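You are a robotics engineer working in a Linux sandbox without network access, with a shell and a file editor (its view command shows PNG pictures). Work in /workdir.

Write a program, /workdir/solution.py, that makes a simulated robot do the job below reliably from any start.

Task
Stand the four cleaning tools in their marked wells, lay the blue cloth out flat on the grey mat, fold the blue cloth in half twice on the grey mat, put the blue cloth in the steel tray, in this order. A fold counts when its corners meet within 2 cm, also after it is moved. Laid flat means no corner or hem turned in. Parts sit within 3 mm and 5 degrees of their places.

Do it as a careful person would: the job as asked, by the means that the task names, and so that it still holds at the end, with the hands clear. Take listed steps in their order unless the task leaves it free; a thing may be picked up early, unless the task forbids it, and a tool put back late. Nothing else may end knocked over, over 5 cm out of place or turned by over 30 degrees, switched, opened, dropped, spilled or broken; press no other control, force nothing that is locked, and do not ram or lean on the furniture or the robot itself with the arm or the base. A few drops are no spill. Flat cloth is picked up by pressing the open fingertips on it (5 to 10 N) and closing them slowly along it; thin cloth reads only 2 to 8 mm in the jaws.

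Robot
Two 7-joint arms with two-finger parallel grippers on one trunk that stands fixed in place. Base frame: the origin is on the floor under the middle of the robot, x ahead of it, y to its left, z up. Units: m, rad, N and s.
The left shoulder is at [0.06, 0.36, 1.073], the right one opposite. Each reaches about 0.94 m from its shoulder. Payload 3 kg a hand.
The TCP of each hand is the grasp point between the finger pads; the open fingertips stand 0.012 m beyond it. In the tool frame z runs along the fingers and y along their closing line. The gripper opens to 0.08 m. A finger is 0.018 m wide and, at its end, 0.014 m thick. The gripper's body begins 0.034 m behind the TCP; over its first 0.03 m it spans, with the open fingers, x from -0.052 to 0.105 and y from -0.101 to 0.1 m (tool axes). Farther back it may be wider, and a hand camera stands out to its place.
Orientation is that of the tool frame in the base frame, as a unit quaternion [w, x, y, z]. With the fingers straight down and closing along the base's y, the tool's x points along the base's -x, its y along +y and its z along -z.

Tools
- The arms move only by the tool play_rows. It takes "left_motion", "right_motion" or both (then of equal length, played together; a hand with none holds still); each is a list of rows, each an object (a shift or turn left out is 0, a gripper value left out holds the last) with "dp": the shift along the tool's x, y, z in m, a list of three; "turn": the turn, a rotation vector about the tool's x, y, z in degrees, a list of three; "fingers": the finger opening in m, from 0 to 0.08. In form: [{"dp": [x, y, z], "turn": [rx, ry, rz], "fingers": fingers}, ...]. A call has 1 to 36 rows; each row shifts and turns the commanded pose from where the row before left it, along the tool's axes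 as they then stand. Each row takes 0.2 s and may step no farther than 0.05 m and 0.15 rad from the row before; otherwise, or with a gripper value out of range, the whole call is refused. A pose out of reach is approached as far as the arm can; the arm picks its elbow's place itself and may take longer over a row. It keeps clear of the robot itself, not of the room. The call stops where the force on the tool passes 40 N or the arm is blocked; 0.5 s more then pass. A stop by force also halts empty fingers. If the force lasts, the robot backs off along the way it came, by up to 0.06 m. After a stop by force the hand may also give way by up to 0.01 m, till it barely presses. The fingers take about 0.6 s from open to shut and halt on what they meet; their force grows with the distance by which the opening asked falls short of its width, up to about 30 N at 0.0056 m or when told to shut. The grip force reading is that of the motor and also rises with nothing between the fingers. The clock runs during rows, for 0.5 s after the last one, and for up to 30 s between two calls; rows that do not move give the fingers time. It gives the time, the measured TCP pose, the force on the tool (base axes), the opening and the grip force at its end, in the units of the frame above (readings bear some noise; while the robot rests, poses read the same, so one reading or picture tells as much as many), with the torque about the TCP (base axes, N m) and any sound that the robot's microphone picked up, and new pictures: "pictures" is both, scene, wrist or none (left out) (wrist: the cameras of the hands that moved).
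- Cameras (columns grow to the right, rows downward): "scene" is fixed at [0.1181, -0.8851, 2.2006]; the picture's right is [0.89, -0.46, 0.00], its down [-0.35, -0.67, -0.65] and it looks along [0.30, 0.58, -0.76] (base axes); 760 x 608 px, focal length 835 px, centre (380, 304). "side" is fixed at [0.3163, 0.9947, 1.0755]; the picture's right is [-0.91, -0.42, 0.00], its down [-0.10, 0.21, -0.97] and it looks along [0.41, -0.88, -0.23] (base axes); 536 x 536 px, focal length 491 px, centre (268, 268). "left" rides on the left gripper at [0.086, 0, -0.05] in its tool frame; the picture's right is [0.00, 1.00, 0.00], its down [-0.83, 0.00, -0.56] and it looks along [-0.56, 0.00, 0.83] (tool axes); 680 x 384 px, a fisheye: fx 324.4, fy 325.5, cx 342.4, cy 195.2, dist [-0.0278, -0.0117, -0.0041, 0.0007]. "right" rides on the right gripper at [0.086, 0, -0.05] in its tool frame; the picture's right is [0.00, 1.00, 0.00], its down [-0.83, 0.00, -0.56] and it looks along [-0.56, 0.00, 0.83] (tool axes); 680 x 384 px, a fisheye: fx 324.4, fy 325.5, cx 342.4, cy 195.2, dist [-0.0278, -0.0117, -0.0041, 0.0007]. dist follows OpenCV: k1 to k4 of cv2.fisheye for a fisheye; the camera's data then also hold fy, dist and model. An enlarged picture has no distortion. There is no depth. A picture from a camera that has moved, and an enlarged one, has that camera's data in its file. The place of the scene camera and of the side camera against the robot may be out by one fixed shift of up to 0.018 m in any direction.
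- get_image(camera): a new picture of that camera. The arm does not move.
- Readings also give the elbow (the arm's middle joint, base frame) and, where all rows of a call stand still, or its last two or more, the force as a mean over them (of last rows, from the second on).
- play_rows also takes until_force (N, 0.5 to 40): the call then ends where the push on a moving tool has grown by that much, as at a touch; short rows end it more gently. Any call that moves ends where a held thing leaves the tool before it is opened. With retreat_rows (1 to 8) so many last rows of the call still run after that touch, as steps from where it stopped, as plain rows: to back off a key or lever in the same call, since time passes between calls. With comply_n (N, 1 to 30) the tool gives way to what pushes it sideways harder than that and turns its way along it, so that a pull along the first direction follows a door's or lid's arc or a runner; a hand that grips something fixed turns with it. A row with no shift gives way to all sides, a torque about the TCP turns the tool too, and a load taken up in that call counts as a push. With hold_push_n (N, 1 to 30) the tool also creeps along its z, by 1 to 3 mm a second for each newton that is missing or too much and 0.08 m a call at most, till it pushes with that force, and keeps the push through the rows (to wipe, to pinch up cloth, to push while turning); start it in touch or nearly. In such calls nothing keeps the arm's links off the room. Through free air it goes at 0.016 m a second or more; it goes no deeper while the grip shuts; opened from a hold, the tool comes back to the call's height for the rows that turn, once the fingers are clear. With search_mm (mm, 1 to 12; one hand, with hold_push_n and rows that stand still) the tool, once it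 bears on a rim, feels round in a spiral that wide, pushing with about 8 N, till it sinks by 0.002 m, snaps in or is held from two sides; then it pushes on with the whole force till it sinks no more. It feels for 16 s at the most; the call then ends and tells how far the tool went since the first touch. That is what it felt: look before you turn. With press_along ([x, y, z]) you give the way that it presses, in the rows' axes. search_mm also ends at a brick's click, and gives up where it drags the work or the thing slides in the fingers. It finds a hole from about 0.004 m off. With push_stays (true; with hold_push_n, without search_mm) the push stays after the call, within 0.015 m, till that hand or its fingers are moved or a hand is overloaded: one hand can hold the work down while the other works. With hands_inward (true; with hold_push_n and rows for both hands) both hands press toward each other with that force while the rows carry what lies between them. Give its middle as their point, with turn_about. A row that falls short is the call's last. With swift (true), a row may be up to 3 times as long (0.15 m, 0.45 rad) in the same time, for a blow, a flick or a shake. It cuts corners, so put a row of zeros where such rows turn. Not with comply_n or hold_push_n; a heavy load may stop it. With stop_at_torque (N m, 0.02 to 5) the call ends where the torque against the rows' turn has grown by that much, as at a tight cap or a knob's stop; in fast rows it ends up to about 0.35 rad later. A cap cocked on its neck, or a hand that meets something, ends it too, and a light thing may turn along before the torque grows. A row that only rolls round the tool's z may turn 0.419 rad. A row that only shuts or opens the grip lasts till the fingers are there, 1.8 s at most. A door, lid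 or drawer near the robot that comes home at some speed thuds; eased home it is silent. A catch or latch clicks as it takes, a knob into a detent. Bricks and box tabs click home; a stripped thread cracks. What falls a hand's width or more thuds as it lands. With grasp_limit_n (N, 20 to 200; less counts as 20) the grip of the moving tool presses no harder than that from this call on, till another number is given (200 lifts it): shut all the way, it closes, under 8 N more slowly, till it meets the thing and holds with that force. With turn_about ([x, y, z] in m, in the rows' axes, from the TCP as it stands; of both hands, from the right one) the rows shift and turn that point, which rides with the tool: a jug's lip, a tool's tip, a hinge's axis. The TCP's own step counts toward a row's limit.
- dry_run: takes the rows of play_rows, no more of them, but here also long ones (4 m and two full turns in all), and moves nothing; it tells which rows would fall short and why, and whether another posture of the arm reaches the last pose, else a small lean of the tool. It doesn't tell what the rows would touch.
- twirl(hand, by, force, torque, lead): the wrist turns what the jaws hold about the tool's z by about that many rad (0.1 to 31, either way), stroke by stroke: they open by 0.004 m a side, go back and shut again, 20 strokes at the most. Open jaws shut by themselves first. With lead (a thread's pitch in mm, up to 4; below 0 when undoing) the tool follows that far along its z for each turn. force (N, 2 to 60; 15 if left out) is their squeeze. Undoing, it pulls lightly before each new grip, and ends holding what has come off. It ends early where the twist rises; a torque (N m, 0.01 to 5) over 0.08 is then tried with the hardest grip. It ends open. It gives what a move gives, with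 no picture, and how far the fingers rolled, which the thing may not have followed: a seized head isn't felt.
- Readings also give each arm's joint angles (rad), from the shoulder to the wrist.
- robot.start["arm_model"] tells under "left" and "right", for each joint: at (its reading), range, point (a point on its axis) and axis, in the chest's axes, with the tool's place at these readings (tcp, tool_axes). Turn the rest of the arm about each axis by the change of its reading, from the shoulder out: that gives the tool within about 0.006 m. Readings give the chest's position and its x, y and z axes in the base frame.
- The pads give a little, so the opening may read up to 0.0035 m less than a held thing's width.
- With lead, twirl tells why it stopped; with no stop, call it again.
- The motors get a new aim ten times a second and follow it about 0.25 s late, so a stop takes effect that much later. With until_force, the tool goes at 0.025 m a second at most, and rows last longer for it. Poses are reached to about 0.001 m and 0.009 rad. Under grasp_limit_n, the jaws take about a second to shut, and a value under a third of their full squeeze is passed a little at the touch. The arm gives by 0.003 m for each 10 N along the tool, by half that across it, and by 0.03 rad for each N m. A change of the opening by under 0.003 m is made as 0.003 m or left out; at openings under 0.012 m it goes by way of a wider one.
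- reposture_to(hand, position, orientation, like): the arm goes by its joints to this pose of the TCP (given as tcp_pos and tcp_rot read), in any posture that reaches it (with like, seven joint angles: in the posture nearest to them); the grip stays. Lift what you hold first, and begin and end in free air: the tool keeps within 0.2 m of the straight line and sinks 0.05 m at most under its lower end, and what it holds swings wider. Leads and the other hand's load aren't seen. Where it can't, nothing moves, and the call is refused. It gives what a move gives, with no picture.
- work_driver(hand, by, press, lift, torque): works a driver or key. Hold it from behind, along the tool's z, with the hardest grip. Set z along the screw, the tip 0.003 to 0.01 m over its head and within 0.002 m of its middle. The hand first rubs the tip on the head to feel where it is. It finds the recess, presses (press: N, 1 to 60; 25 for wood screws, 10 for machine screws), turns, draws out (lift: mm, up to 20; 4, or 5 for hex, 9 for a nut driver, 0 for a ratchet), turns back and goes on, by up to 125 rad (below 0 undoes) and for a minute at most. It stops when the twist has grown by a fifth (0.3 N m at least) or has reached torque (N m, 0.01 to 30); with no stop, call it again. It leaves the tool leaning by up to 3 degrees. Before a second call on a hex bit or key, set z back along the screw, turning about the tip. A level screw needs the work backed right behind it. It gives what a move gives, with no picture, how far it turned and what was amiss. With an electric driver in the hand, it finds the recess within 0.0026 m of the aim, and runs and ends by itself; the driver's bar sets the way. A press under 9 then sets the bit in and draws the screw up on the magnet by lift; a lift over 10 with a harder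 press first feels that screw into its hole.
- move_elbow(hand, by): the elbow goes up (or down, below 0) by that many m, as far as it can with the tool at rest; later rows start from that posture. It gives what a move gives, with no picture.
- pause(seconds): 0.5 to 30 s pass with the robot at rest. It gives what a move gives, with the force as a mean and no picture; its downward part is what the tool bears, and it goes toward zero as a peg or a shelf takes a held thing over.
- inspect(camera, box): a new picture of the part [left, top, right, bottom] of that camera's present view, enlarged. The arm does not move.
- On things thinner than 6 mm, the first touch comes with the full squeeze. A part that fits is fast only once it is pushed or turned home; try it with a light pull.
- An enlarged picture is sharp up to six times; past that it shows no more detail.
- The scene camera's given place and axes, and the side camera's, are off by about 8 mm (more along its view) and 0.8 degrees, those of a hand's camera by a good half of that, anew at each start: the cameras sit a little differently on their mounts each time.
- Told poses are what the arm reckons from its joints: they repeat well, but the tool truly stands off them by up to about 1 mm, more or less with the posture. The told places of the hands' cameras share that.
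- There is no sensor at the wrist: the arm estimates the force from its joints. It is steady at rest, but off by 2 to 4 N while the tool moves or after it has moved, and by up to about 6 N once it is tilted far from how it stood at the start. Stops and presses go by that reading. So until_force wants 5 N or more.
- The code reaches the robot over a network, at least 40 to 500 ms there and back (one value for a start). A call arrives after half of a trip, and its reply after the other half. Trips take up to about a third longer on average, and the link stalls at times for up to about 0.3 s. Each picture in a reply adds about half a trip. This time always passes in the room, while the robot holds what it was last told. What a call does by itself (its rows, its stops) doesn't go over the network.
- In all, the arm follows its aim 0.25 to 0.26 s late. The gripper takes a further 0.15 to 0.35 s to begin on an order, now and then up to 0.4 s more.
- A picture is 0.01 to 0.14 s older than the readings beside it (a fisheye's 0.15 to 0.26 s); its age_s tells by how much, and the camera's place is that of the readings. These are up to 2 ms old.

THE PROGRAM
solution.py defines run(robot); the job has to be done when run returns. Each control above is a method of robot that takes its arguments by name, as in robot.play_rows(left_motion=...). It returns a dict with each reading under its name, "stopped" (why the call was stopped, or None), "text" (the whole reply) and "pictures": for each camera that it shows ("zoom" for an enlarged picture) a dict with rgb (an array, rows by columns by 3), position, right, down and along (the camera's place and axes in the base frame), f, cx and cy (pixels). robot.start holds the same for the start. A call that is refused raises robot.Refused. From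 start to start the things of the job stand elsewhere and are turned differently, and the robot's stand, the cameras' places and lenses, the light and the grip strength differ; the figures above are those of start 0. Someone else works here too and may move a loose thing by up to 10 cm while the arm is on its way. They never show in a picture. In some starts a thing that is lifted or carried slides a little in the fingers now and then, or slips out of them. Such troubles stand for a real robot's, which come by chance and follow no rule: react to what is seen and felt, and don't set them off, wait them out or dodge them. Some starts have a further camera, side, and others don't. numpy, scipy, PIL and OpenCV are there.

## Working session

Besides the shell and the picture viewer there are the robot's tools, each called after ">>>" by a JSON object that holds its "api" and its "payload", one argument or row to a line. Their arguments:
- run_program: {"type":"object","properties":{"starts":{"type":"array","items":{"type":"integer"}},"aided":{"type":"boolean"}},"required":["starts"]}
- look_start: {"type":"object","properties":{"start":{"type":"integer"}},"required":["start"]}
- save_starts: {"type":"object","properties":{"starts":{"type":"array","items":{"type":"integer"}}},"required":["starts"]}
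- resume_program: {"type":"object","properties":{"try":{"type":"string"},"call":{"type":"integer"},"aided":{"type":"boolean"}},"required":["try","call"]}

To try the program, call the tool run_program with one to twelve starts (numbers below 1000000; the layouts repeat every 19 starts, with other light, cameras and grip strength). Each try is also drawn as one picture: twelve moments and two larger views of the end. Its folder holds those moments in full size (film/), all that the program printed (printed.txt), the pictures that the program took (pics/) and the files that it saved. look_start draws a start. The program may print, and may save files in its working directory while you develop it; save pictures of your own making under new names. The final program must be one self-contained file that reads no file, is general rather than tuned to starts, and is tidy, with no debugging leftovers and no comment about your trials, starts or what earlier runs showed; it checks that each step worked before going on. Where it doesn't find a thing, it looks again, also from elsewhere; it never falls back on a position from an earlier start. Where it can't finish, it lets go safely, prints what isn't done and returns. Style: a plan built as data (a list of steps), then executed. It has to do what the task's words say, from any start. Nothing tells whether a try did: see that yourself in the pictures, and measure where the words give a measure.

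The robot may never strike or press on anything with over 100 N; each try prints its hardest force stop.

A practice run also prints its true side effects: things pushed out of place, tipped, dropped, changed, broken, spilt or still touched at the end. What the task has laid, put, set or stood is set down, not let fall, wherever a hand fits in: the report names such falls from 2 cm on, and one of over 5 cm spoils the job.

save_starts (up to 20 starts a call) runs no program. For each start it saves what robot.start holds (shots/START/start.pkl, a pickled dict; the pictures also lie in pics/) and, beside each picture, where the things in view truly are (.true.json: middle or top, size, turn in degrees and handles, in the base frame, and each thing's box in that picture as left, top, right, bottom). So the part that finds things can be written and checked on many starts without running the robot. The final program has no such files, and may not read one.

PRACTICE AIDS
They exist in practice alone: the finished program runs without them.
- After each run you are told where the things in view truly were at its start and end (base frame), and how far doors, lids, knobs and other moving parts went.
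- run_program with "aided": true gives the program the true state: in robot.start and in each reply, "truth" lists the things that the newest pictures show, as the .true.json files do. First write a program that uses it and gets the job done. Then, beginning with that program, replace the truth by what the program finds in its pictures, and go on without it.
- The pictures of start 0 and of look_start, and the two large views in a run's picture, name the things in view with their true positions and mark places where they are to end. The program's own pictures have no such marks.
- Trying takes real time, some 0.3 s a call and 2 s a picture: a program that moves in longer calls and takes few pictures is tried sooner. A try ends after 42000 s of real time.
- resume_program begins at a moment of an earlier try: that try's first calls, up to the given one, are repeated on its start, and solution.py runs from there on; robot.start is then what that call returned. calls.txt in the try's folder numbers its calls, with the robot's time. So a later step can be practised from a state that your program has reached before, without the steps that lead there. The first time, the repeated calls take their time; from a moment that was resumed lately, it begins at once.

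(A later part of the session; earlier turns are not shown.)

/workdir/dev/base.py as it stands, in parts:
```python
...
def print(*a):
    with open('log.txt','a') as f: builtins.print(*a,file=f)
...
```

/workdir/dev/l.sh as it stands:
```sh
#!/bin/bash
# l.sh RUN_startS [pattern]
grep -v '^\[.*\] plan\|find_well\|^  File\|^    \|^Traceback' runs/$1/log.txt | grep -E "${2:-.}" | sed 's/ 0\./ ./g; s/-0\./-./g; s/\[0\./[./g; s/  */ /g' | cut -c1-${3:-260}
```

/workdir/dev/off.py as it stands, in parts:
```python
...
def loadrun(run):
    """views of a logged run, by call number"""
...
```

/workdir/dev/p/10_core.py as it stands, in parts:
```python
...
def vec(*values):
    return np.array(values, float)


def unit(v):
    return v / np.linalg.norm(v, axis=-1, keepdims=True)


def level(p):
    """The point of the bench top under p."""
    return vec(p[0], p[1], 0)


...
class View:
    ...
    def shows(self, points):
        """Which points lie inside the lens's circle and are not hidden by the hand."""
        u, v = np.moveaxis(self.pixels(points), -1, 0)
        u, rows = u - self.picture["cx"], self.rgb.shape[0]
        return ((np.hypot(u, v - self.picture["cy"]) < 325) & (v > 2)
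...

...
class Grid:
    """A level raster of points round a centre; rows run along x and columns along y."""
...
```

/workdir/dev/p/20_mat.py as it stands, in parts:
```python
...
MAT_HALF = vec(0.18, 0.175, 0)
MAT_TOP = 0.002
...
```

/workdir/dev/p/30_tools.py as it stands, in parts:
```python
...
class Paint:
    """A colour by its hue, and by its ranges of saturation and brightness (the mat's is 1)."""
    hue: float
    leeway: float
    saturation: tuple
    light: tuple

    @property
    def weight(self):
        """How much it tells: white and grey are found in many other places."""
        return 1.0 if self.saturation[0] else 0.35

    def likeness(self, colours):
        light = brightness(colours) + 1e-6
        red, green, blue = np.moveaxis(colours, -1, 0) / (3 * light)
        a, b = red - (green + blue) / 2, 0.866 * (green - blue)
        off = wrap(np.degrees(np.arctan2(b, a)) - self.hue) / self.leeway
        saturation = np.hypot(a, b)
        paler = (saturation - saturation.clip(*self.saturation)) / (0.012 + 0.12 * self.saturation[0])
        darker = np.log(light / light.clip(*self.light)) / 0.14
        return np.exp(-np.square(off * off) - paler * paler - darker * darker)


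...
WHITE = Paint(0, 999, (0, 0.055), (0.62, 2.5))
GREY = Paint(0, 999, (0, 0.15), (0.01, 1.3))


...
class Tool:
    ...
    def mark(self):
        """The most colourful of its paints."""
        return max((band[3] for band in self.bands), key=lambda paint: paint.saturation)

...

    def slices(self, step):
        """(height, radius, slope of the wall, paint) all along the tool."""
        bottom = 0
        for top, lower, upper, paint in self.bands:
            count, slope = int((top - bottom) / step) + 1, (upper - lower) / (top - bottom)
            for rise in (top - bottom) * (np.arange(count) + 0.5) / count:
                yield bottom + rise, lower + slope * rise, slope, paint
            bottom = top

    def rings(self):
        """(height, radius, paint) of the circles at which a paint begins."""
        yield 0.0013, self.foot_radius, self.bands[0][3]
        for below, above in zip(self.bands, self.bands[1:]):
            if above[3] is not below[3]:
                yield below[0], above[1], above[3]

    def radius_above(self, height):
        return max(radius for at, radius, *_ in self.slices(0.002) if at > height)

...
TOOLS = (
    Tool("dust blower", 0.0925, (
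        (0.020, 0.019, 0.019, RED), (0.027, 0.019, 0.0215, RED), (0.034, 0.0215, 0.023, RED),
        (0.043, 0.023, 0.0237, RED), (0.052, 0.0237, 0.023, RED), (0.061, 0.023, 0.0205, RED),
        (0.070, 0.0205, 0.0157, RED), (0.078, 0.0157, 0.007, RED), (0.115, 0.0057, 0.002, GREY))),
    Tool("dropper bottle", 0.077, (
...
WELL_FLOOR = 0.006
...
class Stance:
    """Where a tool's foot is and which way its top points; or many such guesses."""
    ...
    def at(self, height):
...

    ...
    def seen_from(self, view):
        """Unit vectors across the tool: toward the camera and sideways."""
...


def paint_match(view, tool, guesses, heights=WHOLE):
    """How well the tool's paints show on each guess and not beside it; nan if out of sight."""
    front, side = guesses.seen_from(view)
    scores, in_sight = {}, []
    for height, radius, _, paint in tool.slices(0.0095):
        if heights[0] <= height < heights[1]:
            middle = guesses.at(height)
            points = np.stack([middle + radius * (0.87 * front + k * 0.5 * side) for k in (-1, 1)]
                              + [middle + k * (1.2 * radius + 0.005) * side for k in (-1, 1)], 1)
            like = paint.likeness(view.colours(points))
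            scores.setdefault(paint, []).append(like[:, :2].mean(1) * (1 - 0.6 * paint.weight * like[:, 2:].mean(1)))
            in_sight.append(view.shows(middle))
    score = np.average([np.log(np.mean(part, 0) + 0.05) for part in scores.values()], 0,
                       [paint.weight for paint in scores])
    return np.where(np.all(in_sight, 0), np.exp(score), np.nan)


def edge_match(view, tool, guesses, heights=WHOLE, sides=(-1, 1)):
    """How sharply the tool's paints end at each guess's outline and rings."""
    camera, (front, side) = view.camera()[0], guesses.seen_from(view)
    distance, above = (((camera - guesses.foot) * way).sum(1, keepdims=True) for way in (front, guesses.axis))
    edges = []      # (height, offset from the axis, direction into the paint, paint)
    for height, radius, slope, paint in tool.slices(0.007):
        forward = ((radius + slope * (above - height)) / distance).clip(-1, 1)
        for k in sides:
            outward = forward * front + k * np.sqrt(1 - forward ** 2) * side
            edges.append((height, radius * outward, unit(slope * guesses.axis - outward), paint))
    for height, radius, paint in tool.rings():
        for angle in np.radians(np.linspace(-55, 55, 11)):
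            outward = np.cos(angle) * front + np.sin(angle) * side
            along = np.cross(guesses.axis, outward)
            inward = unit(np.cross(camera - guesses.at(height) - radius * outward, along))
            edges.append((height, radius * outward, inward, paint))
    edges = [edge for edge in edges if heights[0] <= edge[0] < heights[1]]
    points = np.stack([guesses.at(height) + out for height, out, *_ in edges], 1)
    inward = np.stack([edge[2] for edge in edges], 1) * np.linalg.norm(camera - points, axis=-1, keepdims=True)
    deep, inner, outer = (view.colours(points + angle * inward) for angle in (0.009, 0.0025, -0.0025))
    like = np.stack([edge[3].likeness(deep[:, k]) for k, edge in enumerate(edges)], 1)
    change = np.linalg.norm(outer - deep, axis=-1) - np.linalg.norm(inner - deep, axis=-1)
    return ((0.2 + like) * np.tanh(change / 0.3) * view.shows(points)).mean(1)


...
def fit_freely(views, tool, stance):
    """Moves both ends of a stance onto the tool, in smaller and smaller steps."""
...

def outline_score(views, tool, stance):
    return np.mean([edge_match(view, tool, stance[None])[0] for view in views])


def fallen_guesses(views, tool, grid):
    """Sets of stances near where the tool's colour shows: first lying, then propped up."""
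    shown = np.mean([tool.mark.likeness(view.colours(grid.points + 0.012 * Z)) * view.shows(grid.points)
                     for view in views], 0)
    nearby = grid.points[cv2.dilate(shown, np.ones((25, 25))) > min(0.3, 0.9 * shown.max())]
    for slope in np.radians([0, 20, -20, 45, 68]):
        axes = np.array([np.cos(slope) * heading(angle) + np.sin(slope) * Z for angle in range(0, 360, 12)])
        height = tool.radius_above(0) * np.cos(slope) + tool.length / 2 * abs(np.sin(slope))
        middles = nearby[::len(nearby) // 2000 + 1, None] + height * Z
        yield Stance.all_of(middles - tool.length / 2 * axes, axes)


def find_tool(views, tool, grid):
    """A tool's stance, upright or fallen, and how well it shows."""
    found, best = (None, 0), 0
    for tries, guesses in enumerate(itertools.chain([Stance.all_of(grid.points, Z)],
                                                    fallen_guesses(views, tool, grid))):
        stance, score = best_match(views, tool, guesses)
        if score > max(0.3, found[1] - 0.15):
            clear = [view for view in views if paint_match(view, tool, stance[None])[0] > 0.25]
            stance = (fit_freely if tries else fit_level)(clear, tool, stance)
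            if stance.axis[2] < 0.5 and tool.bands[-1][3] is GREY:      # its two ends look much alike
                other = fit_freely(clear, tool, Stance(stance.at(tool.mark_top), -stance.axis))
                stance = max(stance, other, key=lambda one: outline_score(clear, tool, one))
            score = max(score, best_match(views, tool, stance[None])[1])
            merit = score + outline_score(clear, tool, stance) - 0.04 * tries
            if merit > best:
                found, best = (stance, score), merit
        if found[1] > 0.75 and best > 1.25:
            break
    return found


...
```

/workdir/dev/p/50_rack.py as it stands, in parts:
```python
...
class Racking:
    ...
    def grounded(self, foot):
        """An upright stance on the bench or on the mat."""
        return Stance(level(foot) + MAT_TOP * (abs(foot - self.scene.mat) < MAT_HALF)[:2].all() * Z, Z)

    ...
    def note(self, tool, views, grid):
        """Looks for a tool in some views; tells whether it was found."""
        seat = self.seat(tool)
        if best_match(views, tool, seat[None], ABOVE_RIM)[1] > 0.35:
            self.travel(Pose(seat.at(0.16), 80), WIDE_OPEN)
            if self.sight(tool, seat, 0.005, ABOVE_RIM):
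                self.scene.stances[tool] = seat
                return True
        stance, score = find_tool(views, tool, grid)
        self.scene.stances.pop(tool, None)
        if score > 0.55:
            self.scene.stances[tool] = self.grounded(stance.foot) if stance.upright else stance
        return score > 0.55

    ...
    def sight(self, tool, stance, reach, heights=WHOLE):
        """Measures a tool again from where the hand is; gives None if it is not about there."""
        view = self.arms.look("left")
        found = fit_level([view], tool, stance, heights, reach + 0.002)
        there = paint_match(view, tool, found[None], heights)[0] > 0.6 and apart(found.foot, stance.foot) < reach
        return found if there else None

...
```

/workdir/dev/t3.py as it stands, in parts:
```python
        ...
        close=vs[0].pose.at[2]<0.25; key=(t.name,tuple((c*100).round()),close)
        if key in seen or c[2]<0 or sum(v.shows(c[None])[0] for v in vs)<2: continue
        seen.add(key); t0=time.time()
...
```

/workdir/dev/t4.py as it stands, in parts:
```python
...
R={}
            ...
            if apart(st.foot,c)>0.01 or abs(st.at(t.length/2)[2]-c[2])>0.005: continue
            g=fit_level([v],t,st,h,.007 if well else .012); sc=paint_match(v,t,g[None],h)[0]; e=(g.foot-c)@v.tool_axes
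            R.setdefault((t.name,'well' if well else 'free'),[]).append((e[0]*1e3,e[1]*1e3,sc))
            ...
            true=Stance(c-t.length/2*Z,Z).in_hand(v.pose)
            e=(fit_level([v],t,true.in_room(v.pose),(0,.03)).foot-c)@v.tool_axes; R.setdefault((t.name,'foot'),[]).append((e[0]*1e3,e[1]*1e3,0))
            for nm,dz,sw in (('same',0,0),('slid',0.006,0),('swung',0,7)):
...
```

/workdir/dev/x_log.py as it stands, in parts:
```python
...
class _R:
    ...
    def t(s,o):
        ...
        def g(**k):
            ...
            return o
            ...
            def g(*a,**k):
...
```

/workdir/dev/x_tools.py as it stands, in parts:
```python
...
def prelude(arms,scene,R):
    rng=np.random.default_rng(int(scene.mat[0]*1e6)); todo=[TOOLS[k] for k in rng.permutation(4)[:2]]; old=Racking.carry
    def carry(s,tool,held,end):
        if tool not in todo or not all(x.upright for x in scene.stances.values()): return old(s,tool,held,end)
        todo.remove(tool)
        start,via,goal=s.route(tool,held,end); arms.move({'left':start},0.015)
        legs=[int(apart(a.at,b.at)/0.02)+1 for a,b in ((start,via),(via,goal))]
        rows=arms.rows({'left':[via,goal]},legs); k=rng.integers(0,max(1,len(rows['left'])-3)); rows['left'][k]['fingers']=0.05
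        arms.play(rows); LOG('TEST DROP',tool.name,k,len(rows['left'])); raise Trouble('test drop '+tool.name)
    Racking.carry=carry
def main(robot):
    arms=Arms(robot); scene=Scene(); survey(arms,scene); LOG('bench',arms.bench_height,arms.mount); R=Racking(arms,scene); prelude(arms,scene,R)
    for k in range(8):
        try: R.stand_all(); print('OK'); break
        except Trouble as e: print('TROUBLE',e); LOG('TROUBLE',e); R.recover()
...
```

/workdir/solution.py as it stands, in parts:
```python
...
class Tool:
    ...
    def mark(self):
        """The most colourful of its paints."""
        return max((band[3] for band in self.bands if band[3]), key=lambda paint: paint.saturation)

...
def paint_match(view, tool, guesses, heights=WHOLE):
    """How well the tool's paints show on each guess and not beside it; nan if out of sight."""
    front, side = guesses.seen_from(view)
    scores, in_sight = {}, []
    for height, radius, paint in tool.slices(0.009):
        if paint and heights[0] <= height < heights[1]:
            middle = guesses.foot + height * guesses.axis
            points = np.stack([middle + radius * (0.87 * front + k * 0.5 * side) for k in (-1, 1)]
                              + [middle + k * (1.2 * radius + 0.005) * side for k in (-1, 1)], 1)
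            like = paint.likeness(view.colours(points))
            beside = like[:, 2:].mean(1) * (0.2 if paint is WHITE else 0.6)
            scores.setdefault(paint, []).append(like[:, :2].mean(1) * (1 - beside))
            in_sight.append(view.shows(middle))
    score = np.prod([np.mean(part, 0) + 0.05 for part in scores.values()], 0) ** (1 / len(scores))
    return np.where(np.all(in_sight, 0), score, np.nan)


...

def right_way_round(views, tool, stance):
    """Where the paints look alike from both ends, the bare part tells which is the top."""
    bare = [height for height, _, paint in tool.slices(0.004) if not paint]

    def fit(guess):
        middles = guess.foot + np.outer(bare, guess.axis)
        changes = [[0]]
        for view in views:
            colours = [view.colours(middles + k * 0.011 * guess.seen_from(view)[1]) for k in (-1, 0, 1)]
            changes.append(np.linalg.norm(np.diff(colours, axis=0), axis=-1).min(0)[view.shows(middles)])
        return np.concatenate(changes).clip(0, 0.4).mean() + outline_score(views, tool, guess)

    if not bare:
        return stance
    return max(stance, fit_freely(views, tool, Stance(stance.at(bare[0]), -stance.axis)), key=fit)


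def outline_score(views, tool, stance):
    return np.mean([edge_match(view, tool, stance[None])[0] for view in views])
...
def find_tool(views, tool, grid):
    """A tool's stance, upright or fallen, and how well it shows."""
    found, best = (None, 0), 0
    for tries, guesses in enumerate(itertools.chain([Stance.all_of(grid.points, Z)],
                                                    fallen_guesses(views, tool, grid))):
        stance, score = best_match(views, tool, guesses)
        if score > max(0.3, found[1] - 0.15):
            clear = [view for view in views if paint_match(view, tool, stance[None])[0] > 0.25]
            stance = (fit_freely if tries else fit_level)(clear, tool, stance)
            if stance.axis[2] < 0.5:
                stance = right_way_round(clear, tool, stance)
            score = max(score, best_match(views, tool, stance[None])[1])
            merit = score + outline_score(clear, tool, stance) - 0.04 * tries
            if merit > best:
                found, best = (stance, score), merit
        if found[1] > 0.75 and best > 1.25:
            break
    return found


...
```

```bash
cd /workdir; python3 - <<'E'
p='dev/p/30_tools.py'; s=open(p).read()
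s=s.replace("GREY = Paint(0, 999, (0, 0.15), (0.01, 1.3))\n","").replace(", GREY)",", None)").replace("white and grey are","white is")
a=s.index('    def rings('); b=s.index('    def radius_above(')
s=s[:a]+'''    def rings(self):
        """(height, radius, paint, 1 if the paint lies above and else -1) where the colour changes."""
        yield 0.0013, self.foot_radius, self.bands[0][3], 1
        for (height, *_, below), (_, radius, _, above) in zip(self.bands, self.bands[1:]):
            if above is not below:
                yield (height, radius, below, -1) if above in (None, WHITE) else (height, radius, above, 1)

'''+s[b:]
s=s.replace("max((band[3] for band in self.bands),","max((band[3] for band in self.bands if band[3]),")
s=s.replace("        if heights[0] <= height < heights[1]:\n            middle","        if paint and heights[0] <= height < heights[1]:\n            middle")
s=s.replace("for k in sides:","for k in sides if paint else ():")
s=s.replace("for height, radius, paint in tool.rings():","for height, radius, paint, way in tool.rings():").replace("inward = unit(np.cross(camera - guesses.at","inward = way * unit(np.cross(camera - guesses.at")
a=s.index('    @property\n    def mark_top'); b=s.index('    def slices(')
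s=s[:a]+s[b:]
a=s.index('            if stance.axis[2] < 0.5 and'); b=s.index('            score = max(score, best_match')
s=s[:a]+'''            if stance.axis[2] < 0.5:
                stance = right_way_round(clear, tool, stance)
'''+s[b:]
s=s.replace('''def outline_score(''','''def right_way_round(views, tool, stance):
    """Where the paints look alike from both ends, the bare part tells which is the top."""
    bare = [height for height, *_, paint in tool.slices(0.004) if not paint]

    def merit(guess):
        middles = guess.foot + np.outer(bare, guess.axis)
        changes = [[0]]
        for view in views:
            colours = [view.colours(middles + k * 0.011 * guess.seen_from(view)[1]) for k in (-1, 0, 1)]
            changes.append(np.linalg.norm(np.diff(colours, axis=0), axis=-1).min(0)[view.shows(middles)])
        return 2 * np.concatenate(changes).clip(0, 0.4).mean() + outline_score(views, tool, guess)

    if not bare:
        return stance
    return max(stance, fit_freely(views, tool, Stance(stance.at(bare[0]), -stance.axis)), key=merit)


def outline_score(''')
open(p,'w').write(s)
p='dev/t4.py'; s=open(p).read()
s=s.replace("e=(g.foot-c)@v.tool_axes","e=level(g.foot-c)@v.tool_axes").replace(".foot-c)@v.tool_axes; R.setdefault((t.name,'foot')",".foot-c)*vec(1,1,0)@v.tool_axes; R.setdefault((t.name,'foot')")
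open(p,'w').write(s)
E
(python3 dev/t4.py 032_start{0,1,2,3,4,5,8,9} 034_start{16,18} > /tmp/a.txt & python3 dev/t3.py 033_start{11,15,6,18,13} 032_start7 > /tmp/b.txt; wait); cut -c1-140 /tmp/a.txt; tr '|' '\n' < /tmp/b.txt | grep -c .; tr '|' '\n' < /tmp/b.txt | grep '\*\*'| tr '\n' '|'
```

```text
('dropper bottle', 'foot') 20 e1 [-2.2 -1.1 -0.4  1.3  2.6] e2 [-1.6 -0.7  0.4  0.9  1.9] s [0. 0. 0.]
('dropper bottle', 'free') 11 e1 [-1.4 -1.1 -0.1  0.5  1.3] e2 [-0.6 -0.6  0.2  1.2  1.3] s [1.01 1.04 1.05]
('dropper bottle', 'same') 20 e1 [-0.  -0.   0.   0.1  1.7] e2 [0.  0.  0.  0.2 2.3] s [0.  0.9 1. ]
('dropper bottle', 'slid') 20 e1 [-2.2 -0.9 -0.1  1.   1.4] e2 [-1.1 -0.7 -0.4  1.2  2.5] s [0. 0. 0.]
('dropper bottle', 'swung') 20 e1 [-2.5 -0.8 -0.3  1.   1.7] e2 [-1.1 -0.7 -0.3  1.2  2.3] s [0. 0. 0.]
('dropper bottle', 'well') 10 e1 [-1.7 -1.3 -0.3  0.5  2. ] e2 [-1.1 -0.5  0.8  1.2  1.2] s [0.99 1.   1.01]
('dust blower', 'foot') 22 e1 [-3.9 -2.2 -1.3 -0.6  0.9] e2 [-1.5 -1.5 -0.2  0.3  0.8] s [0. 0. 0.]
('dust blower', 'free') 13 e1 [-1.6 -1.1 -0.3  0.2  1. ] e2 [-0.7 -0.7  0.2  0.9  1. ] s [0.95 1.04 1.05]
('dust blower', 'same') 22 e1 [-0.  0.  0.  0.  0.] e2 [0. 0. 0. 0. 0.] s [1. 1. 1.]
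('dust blower', 'slid') 22 e1 [-1.9 -1.6 -1.  -0.2  0.8] e2 [-0.7 -0.3  0.3  1.3  1.7] s [0. 0. 0.]
('dust blower', 'swung') 22 e1 [-1.6 -1.4 -1.  -0.1  0.9] e2 [-0.7 -0.6  0.3  1.2  1.7] s [0. 0. 0.]
('dust blower', 'well') 10 e1 [-1.3 -1.2 -0.7 -0.1  1.1] e2 [-0.6 -0.5  0.7  1.3  1.7] s [1.05 1.05 1.05]
('lens brush', 'foot') 24 e1 [-1.1 -0.7 -0.   0.6  1.6] e2 [-1.  -0.4  0.4  1.2  1.5] s [0. 0. 0.]
('lens brush', 'free') 10 e1 [-2.1 -1.4 -0.9  0.8  1. ] e2 [-0.8 -0.3  0.6  0.9  1.1] s [1.03 1.04 1.04]
('lens brush', 'same') 24 e1 [-0.   0.   0.   0.   0.3] e2 [0. 0. 0. 0. 2.] s [0. 1. 1.]
('lens brush', 'slid') 24 e1 [-1.4 -1.3  0.1  0.7  0.8] e2 [-3.  -0.9  0.2  1.7  2. ] s [0. 0. 0.]
('lens brush', 'swung') 24 e1 [-1.8 -1.2 -0.   0.5  0.7] e2 [-1.  -0.5  0.3  1.2  2. ] s [0. 0. 0.]
('lens brush', 'well') 10 e1 [-5.7 -5.4 -1.9  2.2  3. ] e2 [0.1 0.4 0.8 1.6 1.8] s [1.02 1.03 1.04]
('swab tube', 'foot') 20 e1 [-1.2 -0.9 -0.2  0.9  2.4] e2 [-0.9 -0.5  0.5  1.1  1.5] s [0. 0. 0.]
('swab tube', 'free') 11 e1 [-0.9 -0.9  0.2  0.8  1.4] e2 [-0.9 -0.7 -0.   1.1  1.6] s [1.04 1.04 1.05]
('swab tube', 'same') 20 e1 [-0. -0.  0.  0.  1.] e2 [0. 0. 0. 0. 2.] s [0. 1. 1.]
('swab tube', 'slid') 20 e1 [-1.2 -0.7 -0.2  0.7  1. ] e2 [-1.  -0.7  0.   1.1  2. ] s [0. 0. 0.]
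('swab tube', 'swung') 20 e1 [-1.2 -0.6 -0.1  0.6  1.1] e2 [-1.  -0.8  0.   0.8  2. ] s [0. 0. 0.]
('swab tube', 'well') 10 e1 [-0.8 -0.5 -0.3  0.6  1.6] e2 [-0.5 -0.5  0.7  1.4  1.4] s [1.01 1.01 1.02]
99
 **36 lens 90/43 e53 s0.87+0.45 | **129 dust 107/0 e40 s0.94+0.33 | **248 dust 90/108 e1 s0.86+0.39 | **248 lens 90/0 e62 s0.81+0.49 | **273c lens 90/0 e61 s0.87+0.42 | **328 dust 90/0 e48 s0.96+0.44 | **365 dust 90/0 e48 s0.96+0.43 | **55 swab 89/117 e30 s0.59+0.29 | **82 lens 90/103 e5 s0.68+0.48 | **85 drop 0/21 e8 s0.73+0.36 |
```

```bash
cd /workdir; sed -i 's/if found\[1\] > 0.75 and best > 1.25:/if best > 1.55:/; s/if score > max(0.3, found\[1\] - 0.15):/if score > max(0.3, found[1] - 0.3):/' dev/p/30_tools.py; sed -i 's/0.005, ABOVE_RIM/0.008, ABOVE_RIM/' dev/p/50_rack.py; sed -i 's/reach + 0.002)/reach + 0.003)/' dev/p/50_rack.py
(python3 dev/t3.py 034_start{16,17,6,18,11,14} 032_start{0,1,2,3} > /tmp/a.txt & python3 dev/t3.py 033_start{11,15,6,18,13} 032_start7 034_start{13,15} > /tmp/b.txt; wait); cat /tmp/a.txt /tmp/b.txt | tr '|' '\n' | grep -c .; cat /tmp/a.txt /tmp/b.txt | tr '|' '\n' | grep '\*\*\|_start'| sed 's/\(start[0-9]*\).*/\1/' | tr '\n' '|'; echo; dev/l.sh 034_start6 'find_tool.*lens|sight|take|fingers|feel' 200 | tail -n 12 | head -n 6;  dev/l.sh 034_start16 'find_tool.*lens|sight|take|fingers|feel' 200 | grep -B4 'met something' | head -n 5; dev/l.sh 034_start14 'find_tool.*lens|sight|take|fingers|feel|DROP' 200 | sed -n '/DROP/,$p' | head -n 22
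```

```text
191
034_start16|034_start17|034_start6|034_start18|034_start11| **127 dust 94/70 e43 s1.00+0.30 | **193 dust 114/84 e2 s1.05+0.69 |034_start14|032_start0|032_start1|032_start2|032_start3|033_start11| **36 lens 90/43 e53 s0.87+0.45 |033_start15| **248 dust 90/108 e1 s0.86+0.39 |033_start6|033_start18|033_start13| **55 swab 89/66 e19 s0.41+0.26 | **82 lens 90/103 e5 s0.68+0.48 |032_start7| **85 drop 0/21 e8 s0.73+0.36 |034_start13|034_start15|
[180 444s] sight (lens brush, S([.7015 .4378 . ] [. . 1.]), .0080) -> S([.7024 .4485 . ] [. . 1.]) | true [.701, .449, .748] tilt 90
[183 449s] feel_way (P([.7024 .4485 .0725] y-90 t[. .]), 6) -> False 
[184 451s] fingers 0 -> [(0.0, 21.4)] P([.7027 .4486 .073 ] y-90 t[ . -.2])
[184 451s] take (., lens brush, P([.7015 .4378 .0725] y-90 t[. .]), .0320, .0500) TROUBLE the fingers missed the lens brush
[184 451s] TROUBLE the fingers missed the lens brush
[193 472s] find_tool ((V189, V191, V193), lens brush) -> (S([.7018 .3969 .0074] [-.007 .999 .051]), 1.0451) | true [.701, .449, .748] tilt 90
[175 345s] feel_way (P([.7755 .2945 .0955] y0 t[-.1 .2]), 9, .0030) -> False 
[179 350s] sight (dust blower, S([.7759 .2951 .006 ] [. . 1.]), .0020, (0.0260, 1)) -> S([.7811 .2952 .006 ] [. . 1.]) | true [.775, .294, .803] tilt 0
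[181 353s] sight (lens brush, S([.5907 .3174 . ] [. . 1.]), .0080) -> S([.5952 .3177 . ] [. . 1.]) | true [.591, .317, .798] tilt 0
[184 358s] feel_way (P([.5952 .3177 .0725] y0 t[ . -12.]), 6) -> True 
[184 358s] take (., lens brush, P([.5907 .3174 .0725] y0 t[ . -12.]), .0320, .0500) TROUBLE the hand met something on its way down to the lens brush
[63 124s] TEST DROP lens brush 1 6
[72 142s] find_tool ((V68, V70, V72), lens brush) -> (S([ .3717 .3724 -.0034] [ .297 -.18 .938]), .5465) | true [.164, .461, .008] tilt 90
[79 157s] find_tool ((V68, V70, V72, V75, V77, V79), lens brush) -> (S([.6975 .6967 .0045] [-.691 -.261 .675]), .6753) | true [.164, .461, .008] tilt 90
[86 188s] find_tool ((V82, V84, V86), lens brush) -> (S([ .6914 .701 -.0039] [-.167 -.211 .963]), .8864) | true [.164, .461, .008] tilt 90
[88 204s] sight (lens brush, S([ .6914 .701 -.0039] [-.167 -.211 .963]), .0080) -> S([ .693 .7069 -.0039] [-.167 -.211 .963]) | true [.164, .461, .008] tilt 90
[91 211s] feel_way (P([.688 .7006 .025 ] y-128 t[. .]), 6) -> False 
[92 213s] fingers 0 -> [(0.0232, 36.9)] P([.6874 .7003 .0243] y-128 t[-.1 -.4])
[92 213s] take (lens brush, P([.6864 .6946 .025 ] y-128 t[. .]), .0340, .1100) -> S([.0081 . .0289] [-.269 -. -.963]) | true [.164, .461, .008] tilt 90
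[95 222s] feel_way (P([.5787 .1648 .022 ] y-111 t[-14.6 5.5]), 6, .0030) -> True 
[100 234s] sight (., lens brush, S([.5792 .1653 .002 ] [. . 1.]), .0080) TROUBLE the lens brush is not where it should be
[100 234s] take (., lens brush, P([.5792 .1653 .0745] y0 t[. .]), .0320, .0500) TROUBLE the lens brush is not where it should be
[109 250s] find_tool ((V105, V107, V109), lens brush) -> (S([ .3789 .3727 -.0143] [ .285 -.181 .941]), .5358) | true [.164, .461, .008] tilt 90
[116 266s] find_tool ((V105, V107, V109, V112, V114, V116), lens brush) -> (S([ .6226 .7119 -.0078] [-.231 -.693 .683]), .8870) | true [.164, .461, .008] tilt 90
[123 302s] find_tool ((V119, V121, V123), lens brush) -> (S([ .6258 .7041 -.0022] [-.456 -.461 .761]), .7451) | true [.164, .461, .008] tilt 90
[125 312s] sight (lens brush, S([ .6258 .7041 -.0022] [-.456 -.461 .761]), .0080) -> S([ .6227 .708 -.0022] [-.456 -.461 .761]) | true [.164, .461, .008] tilt 90
[128 320s] feel_way (P([.609 .6941 .0206] y45 t[. .]), 6) -> False 
[129 322s] fingers 0 -> [(0.0232, 37.6)] P([.6089 .6941 .0207] y45 t[ .3 -.2])
[129 322s] take (lens brush, P([.6121 .6902 .0206] y45 t[. .]), .0340, .1100) -> S([-.0195 -. .0228] [ .649 -. -.761]) | true [.164, .461, .008] tilt 90
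[132 333s] feel_way (P([.5787 .1648 .022 ] y-111 t[ 37.9 -14.2]), 6, .0030) -> True 
[137 344s] sight (., lens brush, S([.5782 .1659 .002 ] [. . 1.]), .0080) TROUBLE the lens brush is not where it should be
[137 344s] take (., lens brush, P([.5782 .1659 .0745] y0 t[. .]), .0320, .0500) TROUBLE the lens brush is not where it should be
[146 360s] find_tool ((V142, V144, V146), lens brush) -> (S([ .3732 .3723 -.0005] [ .297 -.163 .941]), .5446) | true [.164, .461, .008] tilt 90
```

```bash
cd /workdir; python3 - <<'E'
p='dev/p/30_tools.py'; s=open(p).read()
s=s.replace("np.radians([0, 20, -20, 45, 68])","np.radians([0, 20, -20])")
s=s.replace('''            merit = score + outline_score(clear, tool, stance) - 0.04 * tries
            if merit > best:
                found, best = (stance, score), merit
        if best > 1.55:
            break
    return found
''','''            merit = score + outline_score(clear, tool, stance) - 0.04 * tries
            if merit > found[1] and min(stance.foot[2], stance.at(tool.length)[2]) > -0.008:
                found, colour_fit = (stance, merit), score
        if found[1] > 1.55:
            break
    return found
''').replace("found, best = (None, 0), 0","found, colour_fit = (None, 0), 0").replace("if score > max(0.3, found[1] - 0.3):","if score > max(0.3, colour_fit - 0.3):")
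s=s.replace('''"""A tool's stance, upright or fallen, and how well it shows."""''','''"""A tool's stance, upright or fallen, and how well it shows: 1 at the least for a true find."""''')
open(p,'w').write(s)
p='dev/p/50_rack.py'; s=open(p).read()
s=s.replace("if score > 0.55:\n            self.scene.stances[tool] = self.grounded","if score > 1.05:\n            self.scene.stances[tool] = self.grounded").replace("return score > 0.55","return score > 1.05")
s=s.replace('''        """An upright stance on the bench or on the mat."""
        return Stance(level(foot) + MAT_TOP * (abs(foot - self.scene.mat) < MAT_HALF)[:2].all() * Z, Z)''','''        """An upright stance on the bench, on the mat or on the plate that bears the wells."""
        wells = np.array(list(self.scene.wells.values()))
        on_plate = ((wells.min(0) - 0.035 < foot) & (foot < wells.max(0) + 0.035))[:2].all()
        on_mat = (abs(foot - self.scene.mat) < MAT_HALF)[:2].all()
        return Stance(level(foot) + (WELL_FLOOR * on_plate + MAT_TOP * on_mat) * Z, Z)''')
open(p,'w').write(s)
p='dev/t3.py'; s=open(p).read()
s=s.replace("sc<.55","sc<1.1").replace("if key in seen or c[2]<0 or sum(v.shows(c[None])[0] for v in vs)<2: continue","if key in seen or sum(v.shows(c[None])[0] for v in vs)<2: continue")
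open(p,'w').write(s)
p='dev/x_tools.py'; s=open(p).read()
s=s.replace("rng.permutation(4)[:2]","rng.permutation(4)[:1]").replace("range(8)","range(6)")
open(p,'w').write(s)
E
cat > dev/t1.py <<'E'
exec(open('/workdir/dev/off.py').read())
V=loadrun('034_start14')
for ns,c in (((68,70,72,75,77,79),vec(.66,.6,0)),((82,84,86),vec(.69,.7,0)),((119,121,123),vec(.62,.7,0))):
    for t in TOOLS[1:]: print(find_tool([V[n] for n in ns],t,Grid(c,.1,.1,.004))[1],end=' ')
E
python3 dev/t1.py; python3 dev/t3.py 033_start{11,13} 034_start11| tr '|' '\n' | grep '\*\*'| tr '\n' '|'; dev/build.sh dev/x_log.py dev/x_tools.py
```

```text
0 0 1.2653595772751616 0.6313192728151857 0 0.9060355624411701 0 0 0.8647983220189225  **55 swab 89/66 e19 s0.89+0.26 | **82 lens 90/103 e5 s1.25+0.48 | **127 dust 94/70 e43 s1.37+0.30 | **193 dust 114/84 e2 s1.83+0.69 |1163 lines
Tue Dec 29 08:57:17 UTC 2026
```

>>> {"api": "run_program", "payload": {
  "starts": [17,6,18,11,13,15,7,3],
  "aided": true
}}

```text
start 17: the program ran to its end; ended at 300 s after 150 calls; force stops 0; side effects: none; picture: runs/035_start17/film.png
truly, at the start (base frame, m): dust blower middle [0.543, 0.456, 0.797], turned -177.0 degrees; dropper bottle middle [0.867, 0.434, 0.785], turned 131.0 degrees; swab tube middle [0.728, 0.469, 0.789], turned -97.0 degrees; lens brush middle [0.618, 0.47, 0.791], turned -86.0 degrees; blue cloth middle [0.555, -0.252, 0.746], its own corners [[0.478, -0.358, 0.741], [0.631, -0.408, 0.741], [0.553, -0.17, 0.749], [0.495, -0.093, 0.741]], 51% lying open; grey mat top [0.668, 0.115, 0.742], turned -90.0 degrees; steel tray top [0.813, -0.21, 0.744], turned -90.0 degrees; thumb nut middle [0.668, 0.648, 0.746], turned 90.0 degrees; thumb nut middle [0.738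, 0.648, 0.746], turned 90.0 degrees; thumb nut middle [0.808, 0.648, 0.746], turned 90.0 degrees; cooling plate middle [0.693, 0.747, 0.745], turned -90.0 degrees; steel tray middle [0.813, -0.21, 0.752], turned -90.0 degrees
truly, at the end (base frame, m): dust blower middle [0.775, 0.345, 0.803], turned -177.0 degrees; dropper bottle middle [0.702, 0.345, 0.791], turned 130.0 degrees; swab tube middle [0.634, 0.346, 0.795], turned 90.0 degrees; lens brush middle [0.572, 0.344, 0.798], turned -40.0 degrees; blue cloth middle [0.555, -0.252, 0.746], its own corners [[0.478, -0.358, 0.741], [0.631, -0.408, 0.741], [0.553, -0.17, 0.749], [0.495, -0.093, 0.741]], 51% lying open; grey mat top [0.668, 0.115, 0.742], turned -90.0 degrees; steel tray top [0.813, -0.21, 0.744], turned -90.0 degrees; thumb nut middle [0.668, 0.648, 0.746], turned 90.0 degrees; thumb nut middle [0.738, 0.648, 0.746], turned 90.0 degrees; thumb nut middle [0.808, 0.648, 0.746], turned 90.0 degrees; cooling plate middle [0.693, 0.747, 0.745], turned -90.0 degrees; glass trap chamber middle [0.883, 0.648, 0.775], turned -90.0 degrees
TROUBLE test drop swab tube
OK

start 6: the program ran to its end; ended at 229 s after 106 calls; force stops 0; side effects: none; picture: runs/035_start6/film.png
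truly, at the start (base frame, m): dust blower middle [0.578, 0.46, 0.797], turned 70.0 degrees; dropper bottle middle [0.649, 0.495, 0.785], turned -121.0 degrees; swab tube middle [0.854, 0.47, 0.789], turned -86.0 degrees; lens brush middle [0.752, 0.453, 0.791], turned -117.0 degrees; blue cloth middle [0.628, -0.226, 0.746], its own corners [[0.56, -0.337, 0.741], [0.715, -0.374, 0.741], [0.619, -0.145, 0.749], [0.555, -0.073, 0.741]], 52% lying open; grey mat top [0.768, 0.115, 0.742], turned -90.0 degrees; steel tray top [0.913, -0.21, 0.744], turned -90.0 degrees; steel tray middle [0.913, -0.21, 0.752], turned -90.0 degrees
truly, at the end (base frame, m): dust blower middle [0.875, 0.346, 0.803], turned 75.0 degrees; dropper bottle middle [0.802, 0.345, 0.791], turned -61.0 degrees; swab tube middle [0.734, 0.346, 0.795], turned -42.0 degrees; lens brush middle [0.672, 0.344, 0.797], turned -57.0 degrees; blue cloth middle [0.628, -0.226, 0.746], its own corners [[0.56, -0.337, 0.741], [0.715, -0.374, 0.741], [0.619, -0.145, 0.749], [0.555, -0.073, 0.741]], 52% lying open; grey mat top [0.768, 0.115, 0.742], turned -90.0 degrees; steel tray top [0.913, -0.21, 0.744], turned -90.0 degrees; leaflet middle [1.075, 0.167, 0.873], turned -90.0 degrees; thumb nut middle [0.908, 0.648, 0.746], turned 90.0 degrees; thumb nut middle [0.838, 0.648, 0.746], turned 90.0 degrees; glass trap chamber middle [0.983, 0.648, 0.775], turned -90.0 degrees; thumb nut middle [0.768, 0.648, 0.746], turned 90.0 degrees; magnet coil middle [0.943, 0.748, 0.749], turned -90.0 degrees; cooling plate middle [0.793, 0.747, 0.745], turned -90.0 degrees
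TROUBLE test drop dust blower
OK

start 18: the program ran to its end; ended at 196 s after 106 calls; force stops 0; side effects: none; picture: runs/035_start18/film.png
truly, at the start (base frame, m): dust blower middle [0.717, 0.352, 0.797], turned -40.0 degrees; dropper bottle middle [0.74, 0.433, 0.785], turned 156.0 degrees; swab tube middle [0.602, 0.435, 0.789], turned -95.0 degrees; lens brush middle [0.535, 0.392, 0.791], turned -89.0 degrees; blue cloth middle [0.418, -0.266, 0.746], its own corners [[0.351, -0.378, 0.741], [0.507, -0.414, 0.741], [0.409, -0.185, 0.749], [0.344, -0.113, 0.741]], 51% lying open; grey mat top [0.568, 0.065, 0.742], turned -90.0 degrees; steel tray top [0.713, -0.26, 0.744], turned -90.0 degrees; steel tray middle [0.713, -0.26, 0.752], turned -90.0 degrees; thumb nut middle [0.568, 0.598, 0.746], turned 90.0 degrees
truly, at the end (base frame, m): dust blower middle [0.676, 0.294, 0.803], turned -35.0 degrees; dropper bottle middle [0.602, 0.295, 0.791], turned -177.0 degrees; swab tube middle [0.533, 0.295, 0.795], turned -96.0 degrees; lens brush middle [0.471, 0.295, 0.798], turned -30.0 degrees; blue cloth middle [0.418, -0.266, 0.746], its own corners [[0.351, -0.378, 0.741], [0.507, -0.414, 0.741], [0.409, -0.185, 0.749], [0.344, -0.113, 0.741]], 51% lying open; grey mat top [0.568, 0.065, 0.742], turned -90.0 degrees; steel tray top [0.713, -0.26, 0.744], turned -90.0 degrees; leaflet middle [0.893, 0.114, 0.873], turned -89.0 degrees; thumb nut middle [0.708, 0.598, 0.746], turned 90.0 degrees; thumb nut middle [0.638, 0.598, 0.746], turned 90.0 degrees; glass trap chamber middle [0.783, 0.598, 0.775], turned -90.0 degrees; thumb nut middle [0.568, 0.598, 0.746], turned 90.0 degrees; magnet coil middle [0.743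, 0.698, 0.749], turned -90.0 degrees; cooling plate middle [0.593, 0.697, 0.745], turned -90.0 degrees
TROUBLE test drop dust blower
OK

start 11: the program ran to its end; ended at 198 s after 106 calls; force stops 0; side effects: none; picture: runs/035_start11/film.png
truly, at the start (base frame, m): dust blower middle [0.499, 0.408, 0.797], turned 115.0 degrees; dropper bottle middle [0.567, 0.418, 0.785], turned 75.0 degrees; swab tube middle [0.844, 0.401, 0.789], turned -60.0 degrees; lens brush middle [0.719, 0.486, 0.791], turned -106.0 degrees; blue cloth middle [0.551, -0.213, 0.746], its own corners [[0.476, -0.318, 0.741], [0.627, -0.367, 0.741], [0.552, -0.127, 0.746], [0.489, -0.054, 0.743]], 51% lying open; grey mat top [0.668, 0.115, 0.742], turned -90.0 degrees; steel tray top [0.813, -0.21, 0.744], turned -90.0 degrees; steel tray middle [0.813, -0.21, 0.752], turned -90.0 degrees; thumb nut middle [0.668, 0.648, 0.746], turned 90.0 degrees; thumb nut middle [0.738, 0.648, 0.746], turned 90.0 degrees
truly, at the end (base frame, m): dust blower middle [0.775, 0.346, 0.803], turned 115.0 degrees; dropper bottle middle [0.702, 0.346, 0.791], turned -97.0 degrees; swab tube middle [0.634, 0.346, 0.795], turned -59.0 degrees; lens brush middle [0.571, 0.345, 0.797], turned -106.0 degrees; blue cloth middle [0.551, -0.213, 0.746], its own corners [[0.476, -0.318, 0.741], [0.627, -0.367, 0.741], [0.552, -0.127, 0.746], [0.489, -0.054, 0.743]], 51% lying open; grey mat top [0.668, 0.115, 0.742], turned -90.0 degrees; steel tray top [0.813, -0.21, 0.744], turned -90.0 degrees; thumb nut middle [0.668, 0.648, 0.746], turned 90.0 degrees; thumb nut middle [0.738, 0.648, 0.746], turned 90.0 degrees; thumb nut middle [0.808, 0.648, 0.746], turned 90.0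 degrees; leaflet middle [0.985, 0.222, 0.873], turned -93.0 degrees; cooling plate middle [0.693, 0.748, 0.745], turned -90.0 degrees; glass trap chamber middle [0.883, 0.648, 0.775], turned -90.0 degrees
TROUBLE test drop dropper bottle
OK

start 13: the program ran to its end; ended at 248 s after 132 calls; force stops 0; side effects: none; picture: runs/035_start13/film.png
truly, at the start (base frame, m): dust blower middle [0.578, 0.412, 0.797], turned -40.0 degrees; dropper bottle middle [0.818, 0.45, 0.785], turned 50.0 degrees; swab tube middle [0.785, 0.385, 0.789], turned -88.0 degrees; lens brush middle [0.65, 0.427, 0.791], turned -62.0 degrees; blue cloth middle [0.588, -0.295, 0.746], its own corners [[0.517, -0.403, 0.741], [0.67, -0.446, 0.741], [0.582, -0.214, 0.75], [0.522, -0.139, 0.741]], 52% lying open; grey mat top [0.718, 0.065, 0.742], turned -90.0 degrees; steel tray top [0.863, -0.26, 0.744], turned -90.0 degrees; steel tray middle [0.863, -0.26, 0.752], turned -90.0 degrees
truly, at the end (base frame, m): dust blower middle [0.826, 0.296, 0.803], turned 109.0 degrees; dropper bottle middle [0.752, 0.296, 0.791], turned 51.0 degrees; swab tube middle [0.684, 0.295, 0.795], turned -88.0 degrees; lens brush middle [0.622, 0.295, 0.798], turned -62.0 degrees; blue cloth middle [0.588, -0.295, 0.746], its own corners [[0.517, -0.403, 0.741], [0.67, -0.446, 0.741], [0.582, -0.214, 0.75], [0.522, -0.139, 0.741]], 52% lying open; grey mat top [0.718, 0.065, 0.742], turned -90.0 degrees; steel tray top [0.863, -0.26, 0.744], turned -90.0 degrees; leaflet middle [1.017, 0.213, 0.873], turned -91.0 degrees; thumb nut middle [0.858, 0.598, 0.746], turned 90.0 degrees; thumb nut middle [0.788, 0.598, 0.746], turned 90.0 degrees; glass trap chamber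 middle [0.933, 0.598, 0.775], turned -90.0 degrees; thumb nut middle [0.718, 0.598, 0.746], turned 90.0 degrees; magnet coil middle [0.893, 0.698, 0.749], turned -90.0 degrees; cooling plate middle [0.743, 0.697, 0.745], turned -90.0 degrees
TROUBLE test drop dust blower
OK

start 15: the program ran to its end; ended at 297 s after 150 calls; force stops 0; side effects: none; picture: runs/035_start15/film.png
truly, at the start (base frame, m): dust blower middle [0.574, 0.466, 0.797], turned -129.0 degrees; dropper bottle middle [0.662, 0.485, 0.785], turned -38.0 degrees; swab tube middle [0.71, 0.428, 0.789], turned -74.0 degrees; lens brush middle [0.731, 0.468, 0.791], turned -92.0 degrees; blue cloth middle [0.546, -0.241, 0.746], its own corners [[0.464, -0.341, 0.741], [0.613, -0.4, 0.741], [0.55, -0.159, 0.749], [0.495, -0.079, 0.741]], 51% lying open; grey mat top [0.668, 0.115, 0.742], turned -90.0 degrees; steel tray top [0.813, -0.21, 0.744], turned -90.0 degrees; thumb nut middle [0.668, 0.648, 0.746], turned 90.0 degrees; thumb nut middle [0.738, 0.648, 0.746], turned 90.0 degrees; steel tray middle [0.813, -0.21, 0.752], turned -90.0 degrees
truly, at the end (base frame, m): dust blower middle [0.776, 0.346, 0.803], turned -129.0 degrees; dropper bottle middle [0.702, 0.346, 0.791], turned 97.0 degrees; swab tube middle [0.634, 0.345, 0.795], turned -74.0 degrees; lens brush middle [0.572, 0.345, 0.798], turned -43.0 degrees; blue cloth middle [0.546, -0.241, 0.746], its own corners [[0.464, -0.341, 0.741], [0.613, -0.4, 0.741], [0.55, -0.159, 0.749], [0.495, -0.079, 0.741]], 51% lying open; grey mat top [0.668, 0.115, 0.742], turned -90.0 degrees; steel tray top [0.813, -0.21, 0.744], turned -90.0 degrees; thumb nut middle [0.668, 0.648, 0.746], turned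 90.0 degrees; thumb nut middle [0.738, 0.648, 0.746], turned 90.0 degrees; thumb nut middle [0.808, 0.648, 0.746], turned 90.0 degrees; leaflet middle [0.987, 0.228, 0.873], turned -84.0 degrees; cooling plate middle [0.693, 0.748, 0.745], turned -90.0 degrees; glass trap chamber middle [0.883, 0.648, 0.775], turned -90.0 degrees
TROUBLE test drop lens brush
OK

start 7: the program ran to its end; ended at 369 s after 178 calls; force stops 0; side effects: none; picture: runs/035_start7/film.png
truly, at the start (base frame, m): dust blower middle [0.524, 0.376, 0.797], turned -86.0 degrees; dropper bottle middle [0.614, 0.437, 0.785], turned 36.0 degrees; swab tube middle [0.744, 0.397, 0.789], turned -72.0 degrees; lens brush middle [0.681, 0.405, 0.791], turned -58.0 degrees; blue cloth middle [0.537, -0.288, 0.746], its own corners [[0.483, -0.405, 0.741], [0.641, -0.425, 0.741], [0.52, -0.208, 0.749], [0.447, -0.144, 0.741]], 51% lying open; grey mat top [0.618, 0.065, 0.742], turned -90.0 degrees; steel tray top [0.763, -0.26, 0.744], turned -90.0 degrees; steel tray middle [0.763, -0.26, 0.752], turned -90.0 degrees
truly, at the end (base frame, m): dust blower middle [0.725, 0.295, 0.803], turned -84.0 degrees; dropper bottle middle [0.651, 0.296, 0.791], turned 126.0 degrees; swab tube middle [0.583, 0.295, 0.795], turned -72.0 degrees; lens brush middle [0.521, 0.295, 0.798], turned -89.0 degrees; blue cloth middle [0.537, -0.288, 0.746], its own corners [[0.483, -0.405, 0.741], [0.641, -0.425, 0.741], [0.52, -0.208, 0.749], [0.447, -0.144, 0.741]], 51% lying open; grey mat top [0.618, 0.065, 0.742], turned -90.0 degrees; steel tray top [0.763, -0.26, 0.744], turned -90.0 degrees; thumb nut middle [0.618, 0.598, 0.746], turned 90.0 degrees; thumb nut middle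 [0.688, 0.598, 0.746], turned 90.0 degrees; thumb nut middle [0.758, 0.598, 0.746], turned 90.0 degrees; leaflet middle [0.941, 0.214, 0.873], turned -82.0 degrees; cooling plate middle [0.643, 0.698, 0.745], turned -90.0 degrees; glass trap chamber middle [0.833, 0.598, 0.775], turned -90.0 degrees
TROUBLE test drop lens brush
TROUBLE the fingers missed the lens brush
OK

start 3: the program ran to its end; ended at 398 s after 182 calls; force stops 0; side effects: none; picture: runs/035_start3/film.png
truly, at the start (base frame, m): dust blower middle [0.575, 0.518, 0.797], turned 129.0 degrees; dropper bottle middle [0.842, 0.517, 0.785], turned 152.0 degrees; swab tube middle [0.763, 0.512, 0.789], turned -84.0 degrees; lens brush middle [0.635, 0.493, 0.791], turned -96.0 degrees; blue cloth middle [0.601, -0.191, 0.746], its own corners [[0.514, -0.286, 0.741], [0.659, -0.353, 0.741], [0.609, -0.109, 0.749], [0.559, -0.026, 0.741]], 51% lying open; grey mat top [0.718, 0.165, 0.742], turned -90.0 degrees; steel tray top [0.863, -0.16, 0.744], turned -90.0 degrees; steel tray middle [0.863, -0.16, 0.752], turned -90.0 degrees
truly, at the end (base frame, m): dust blower middle [0.825, 0.396, 0.803], turned 129.0 degrees; dropper bottle middle [0.752, 0.395, 0.791], turned -88.0 degrees; swab tube middle [0.684, 0.395, 0.795], turned 87.0 degrees; lens brush middle [0.622, 0.394, 0.797], turned -66.0 degrees; blue cloth middle [0.601, -0.191, 0.746], its own corners [[0.514, -0.286, 0.741], [0.659, -0.353, 0.741], [0.609, -0.109, 0.749], [0.559, -0.026, 0.741]], 51% lying open; grey mat top [0.718, 0.165, 0.742], turned -90.0 degrees; steel tray top [0.863, -0.16, 0.744], turned -90.0 degrees; thumb nut middle [0.718, 0.698, 0.746], turned 90.0 degrees;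 thumb nut middle [0.788, 0.698, 0.746], turned 90.0 degrees; thumb nut middle [0.858, 0.698, 0.746], turned 90.0 degrees; leaflet middle [1.028, 0.242, 0.873], turned -82.0 degrees; cooling plate middle [0.743, 0.797, 0.745], turned -90.0 degrees; glass trap chamber middle [0.933, 0.698, 0.775], turned -90.0 degrees
TROUBLE test drop dropper bottle
OK
```

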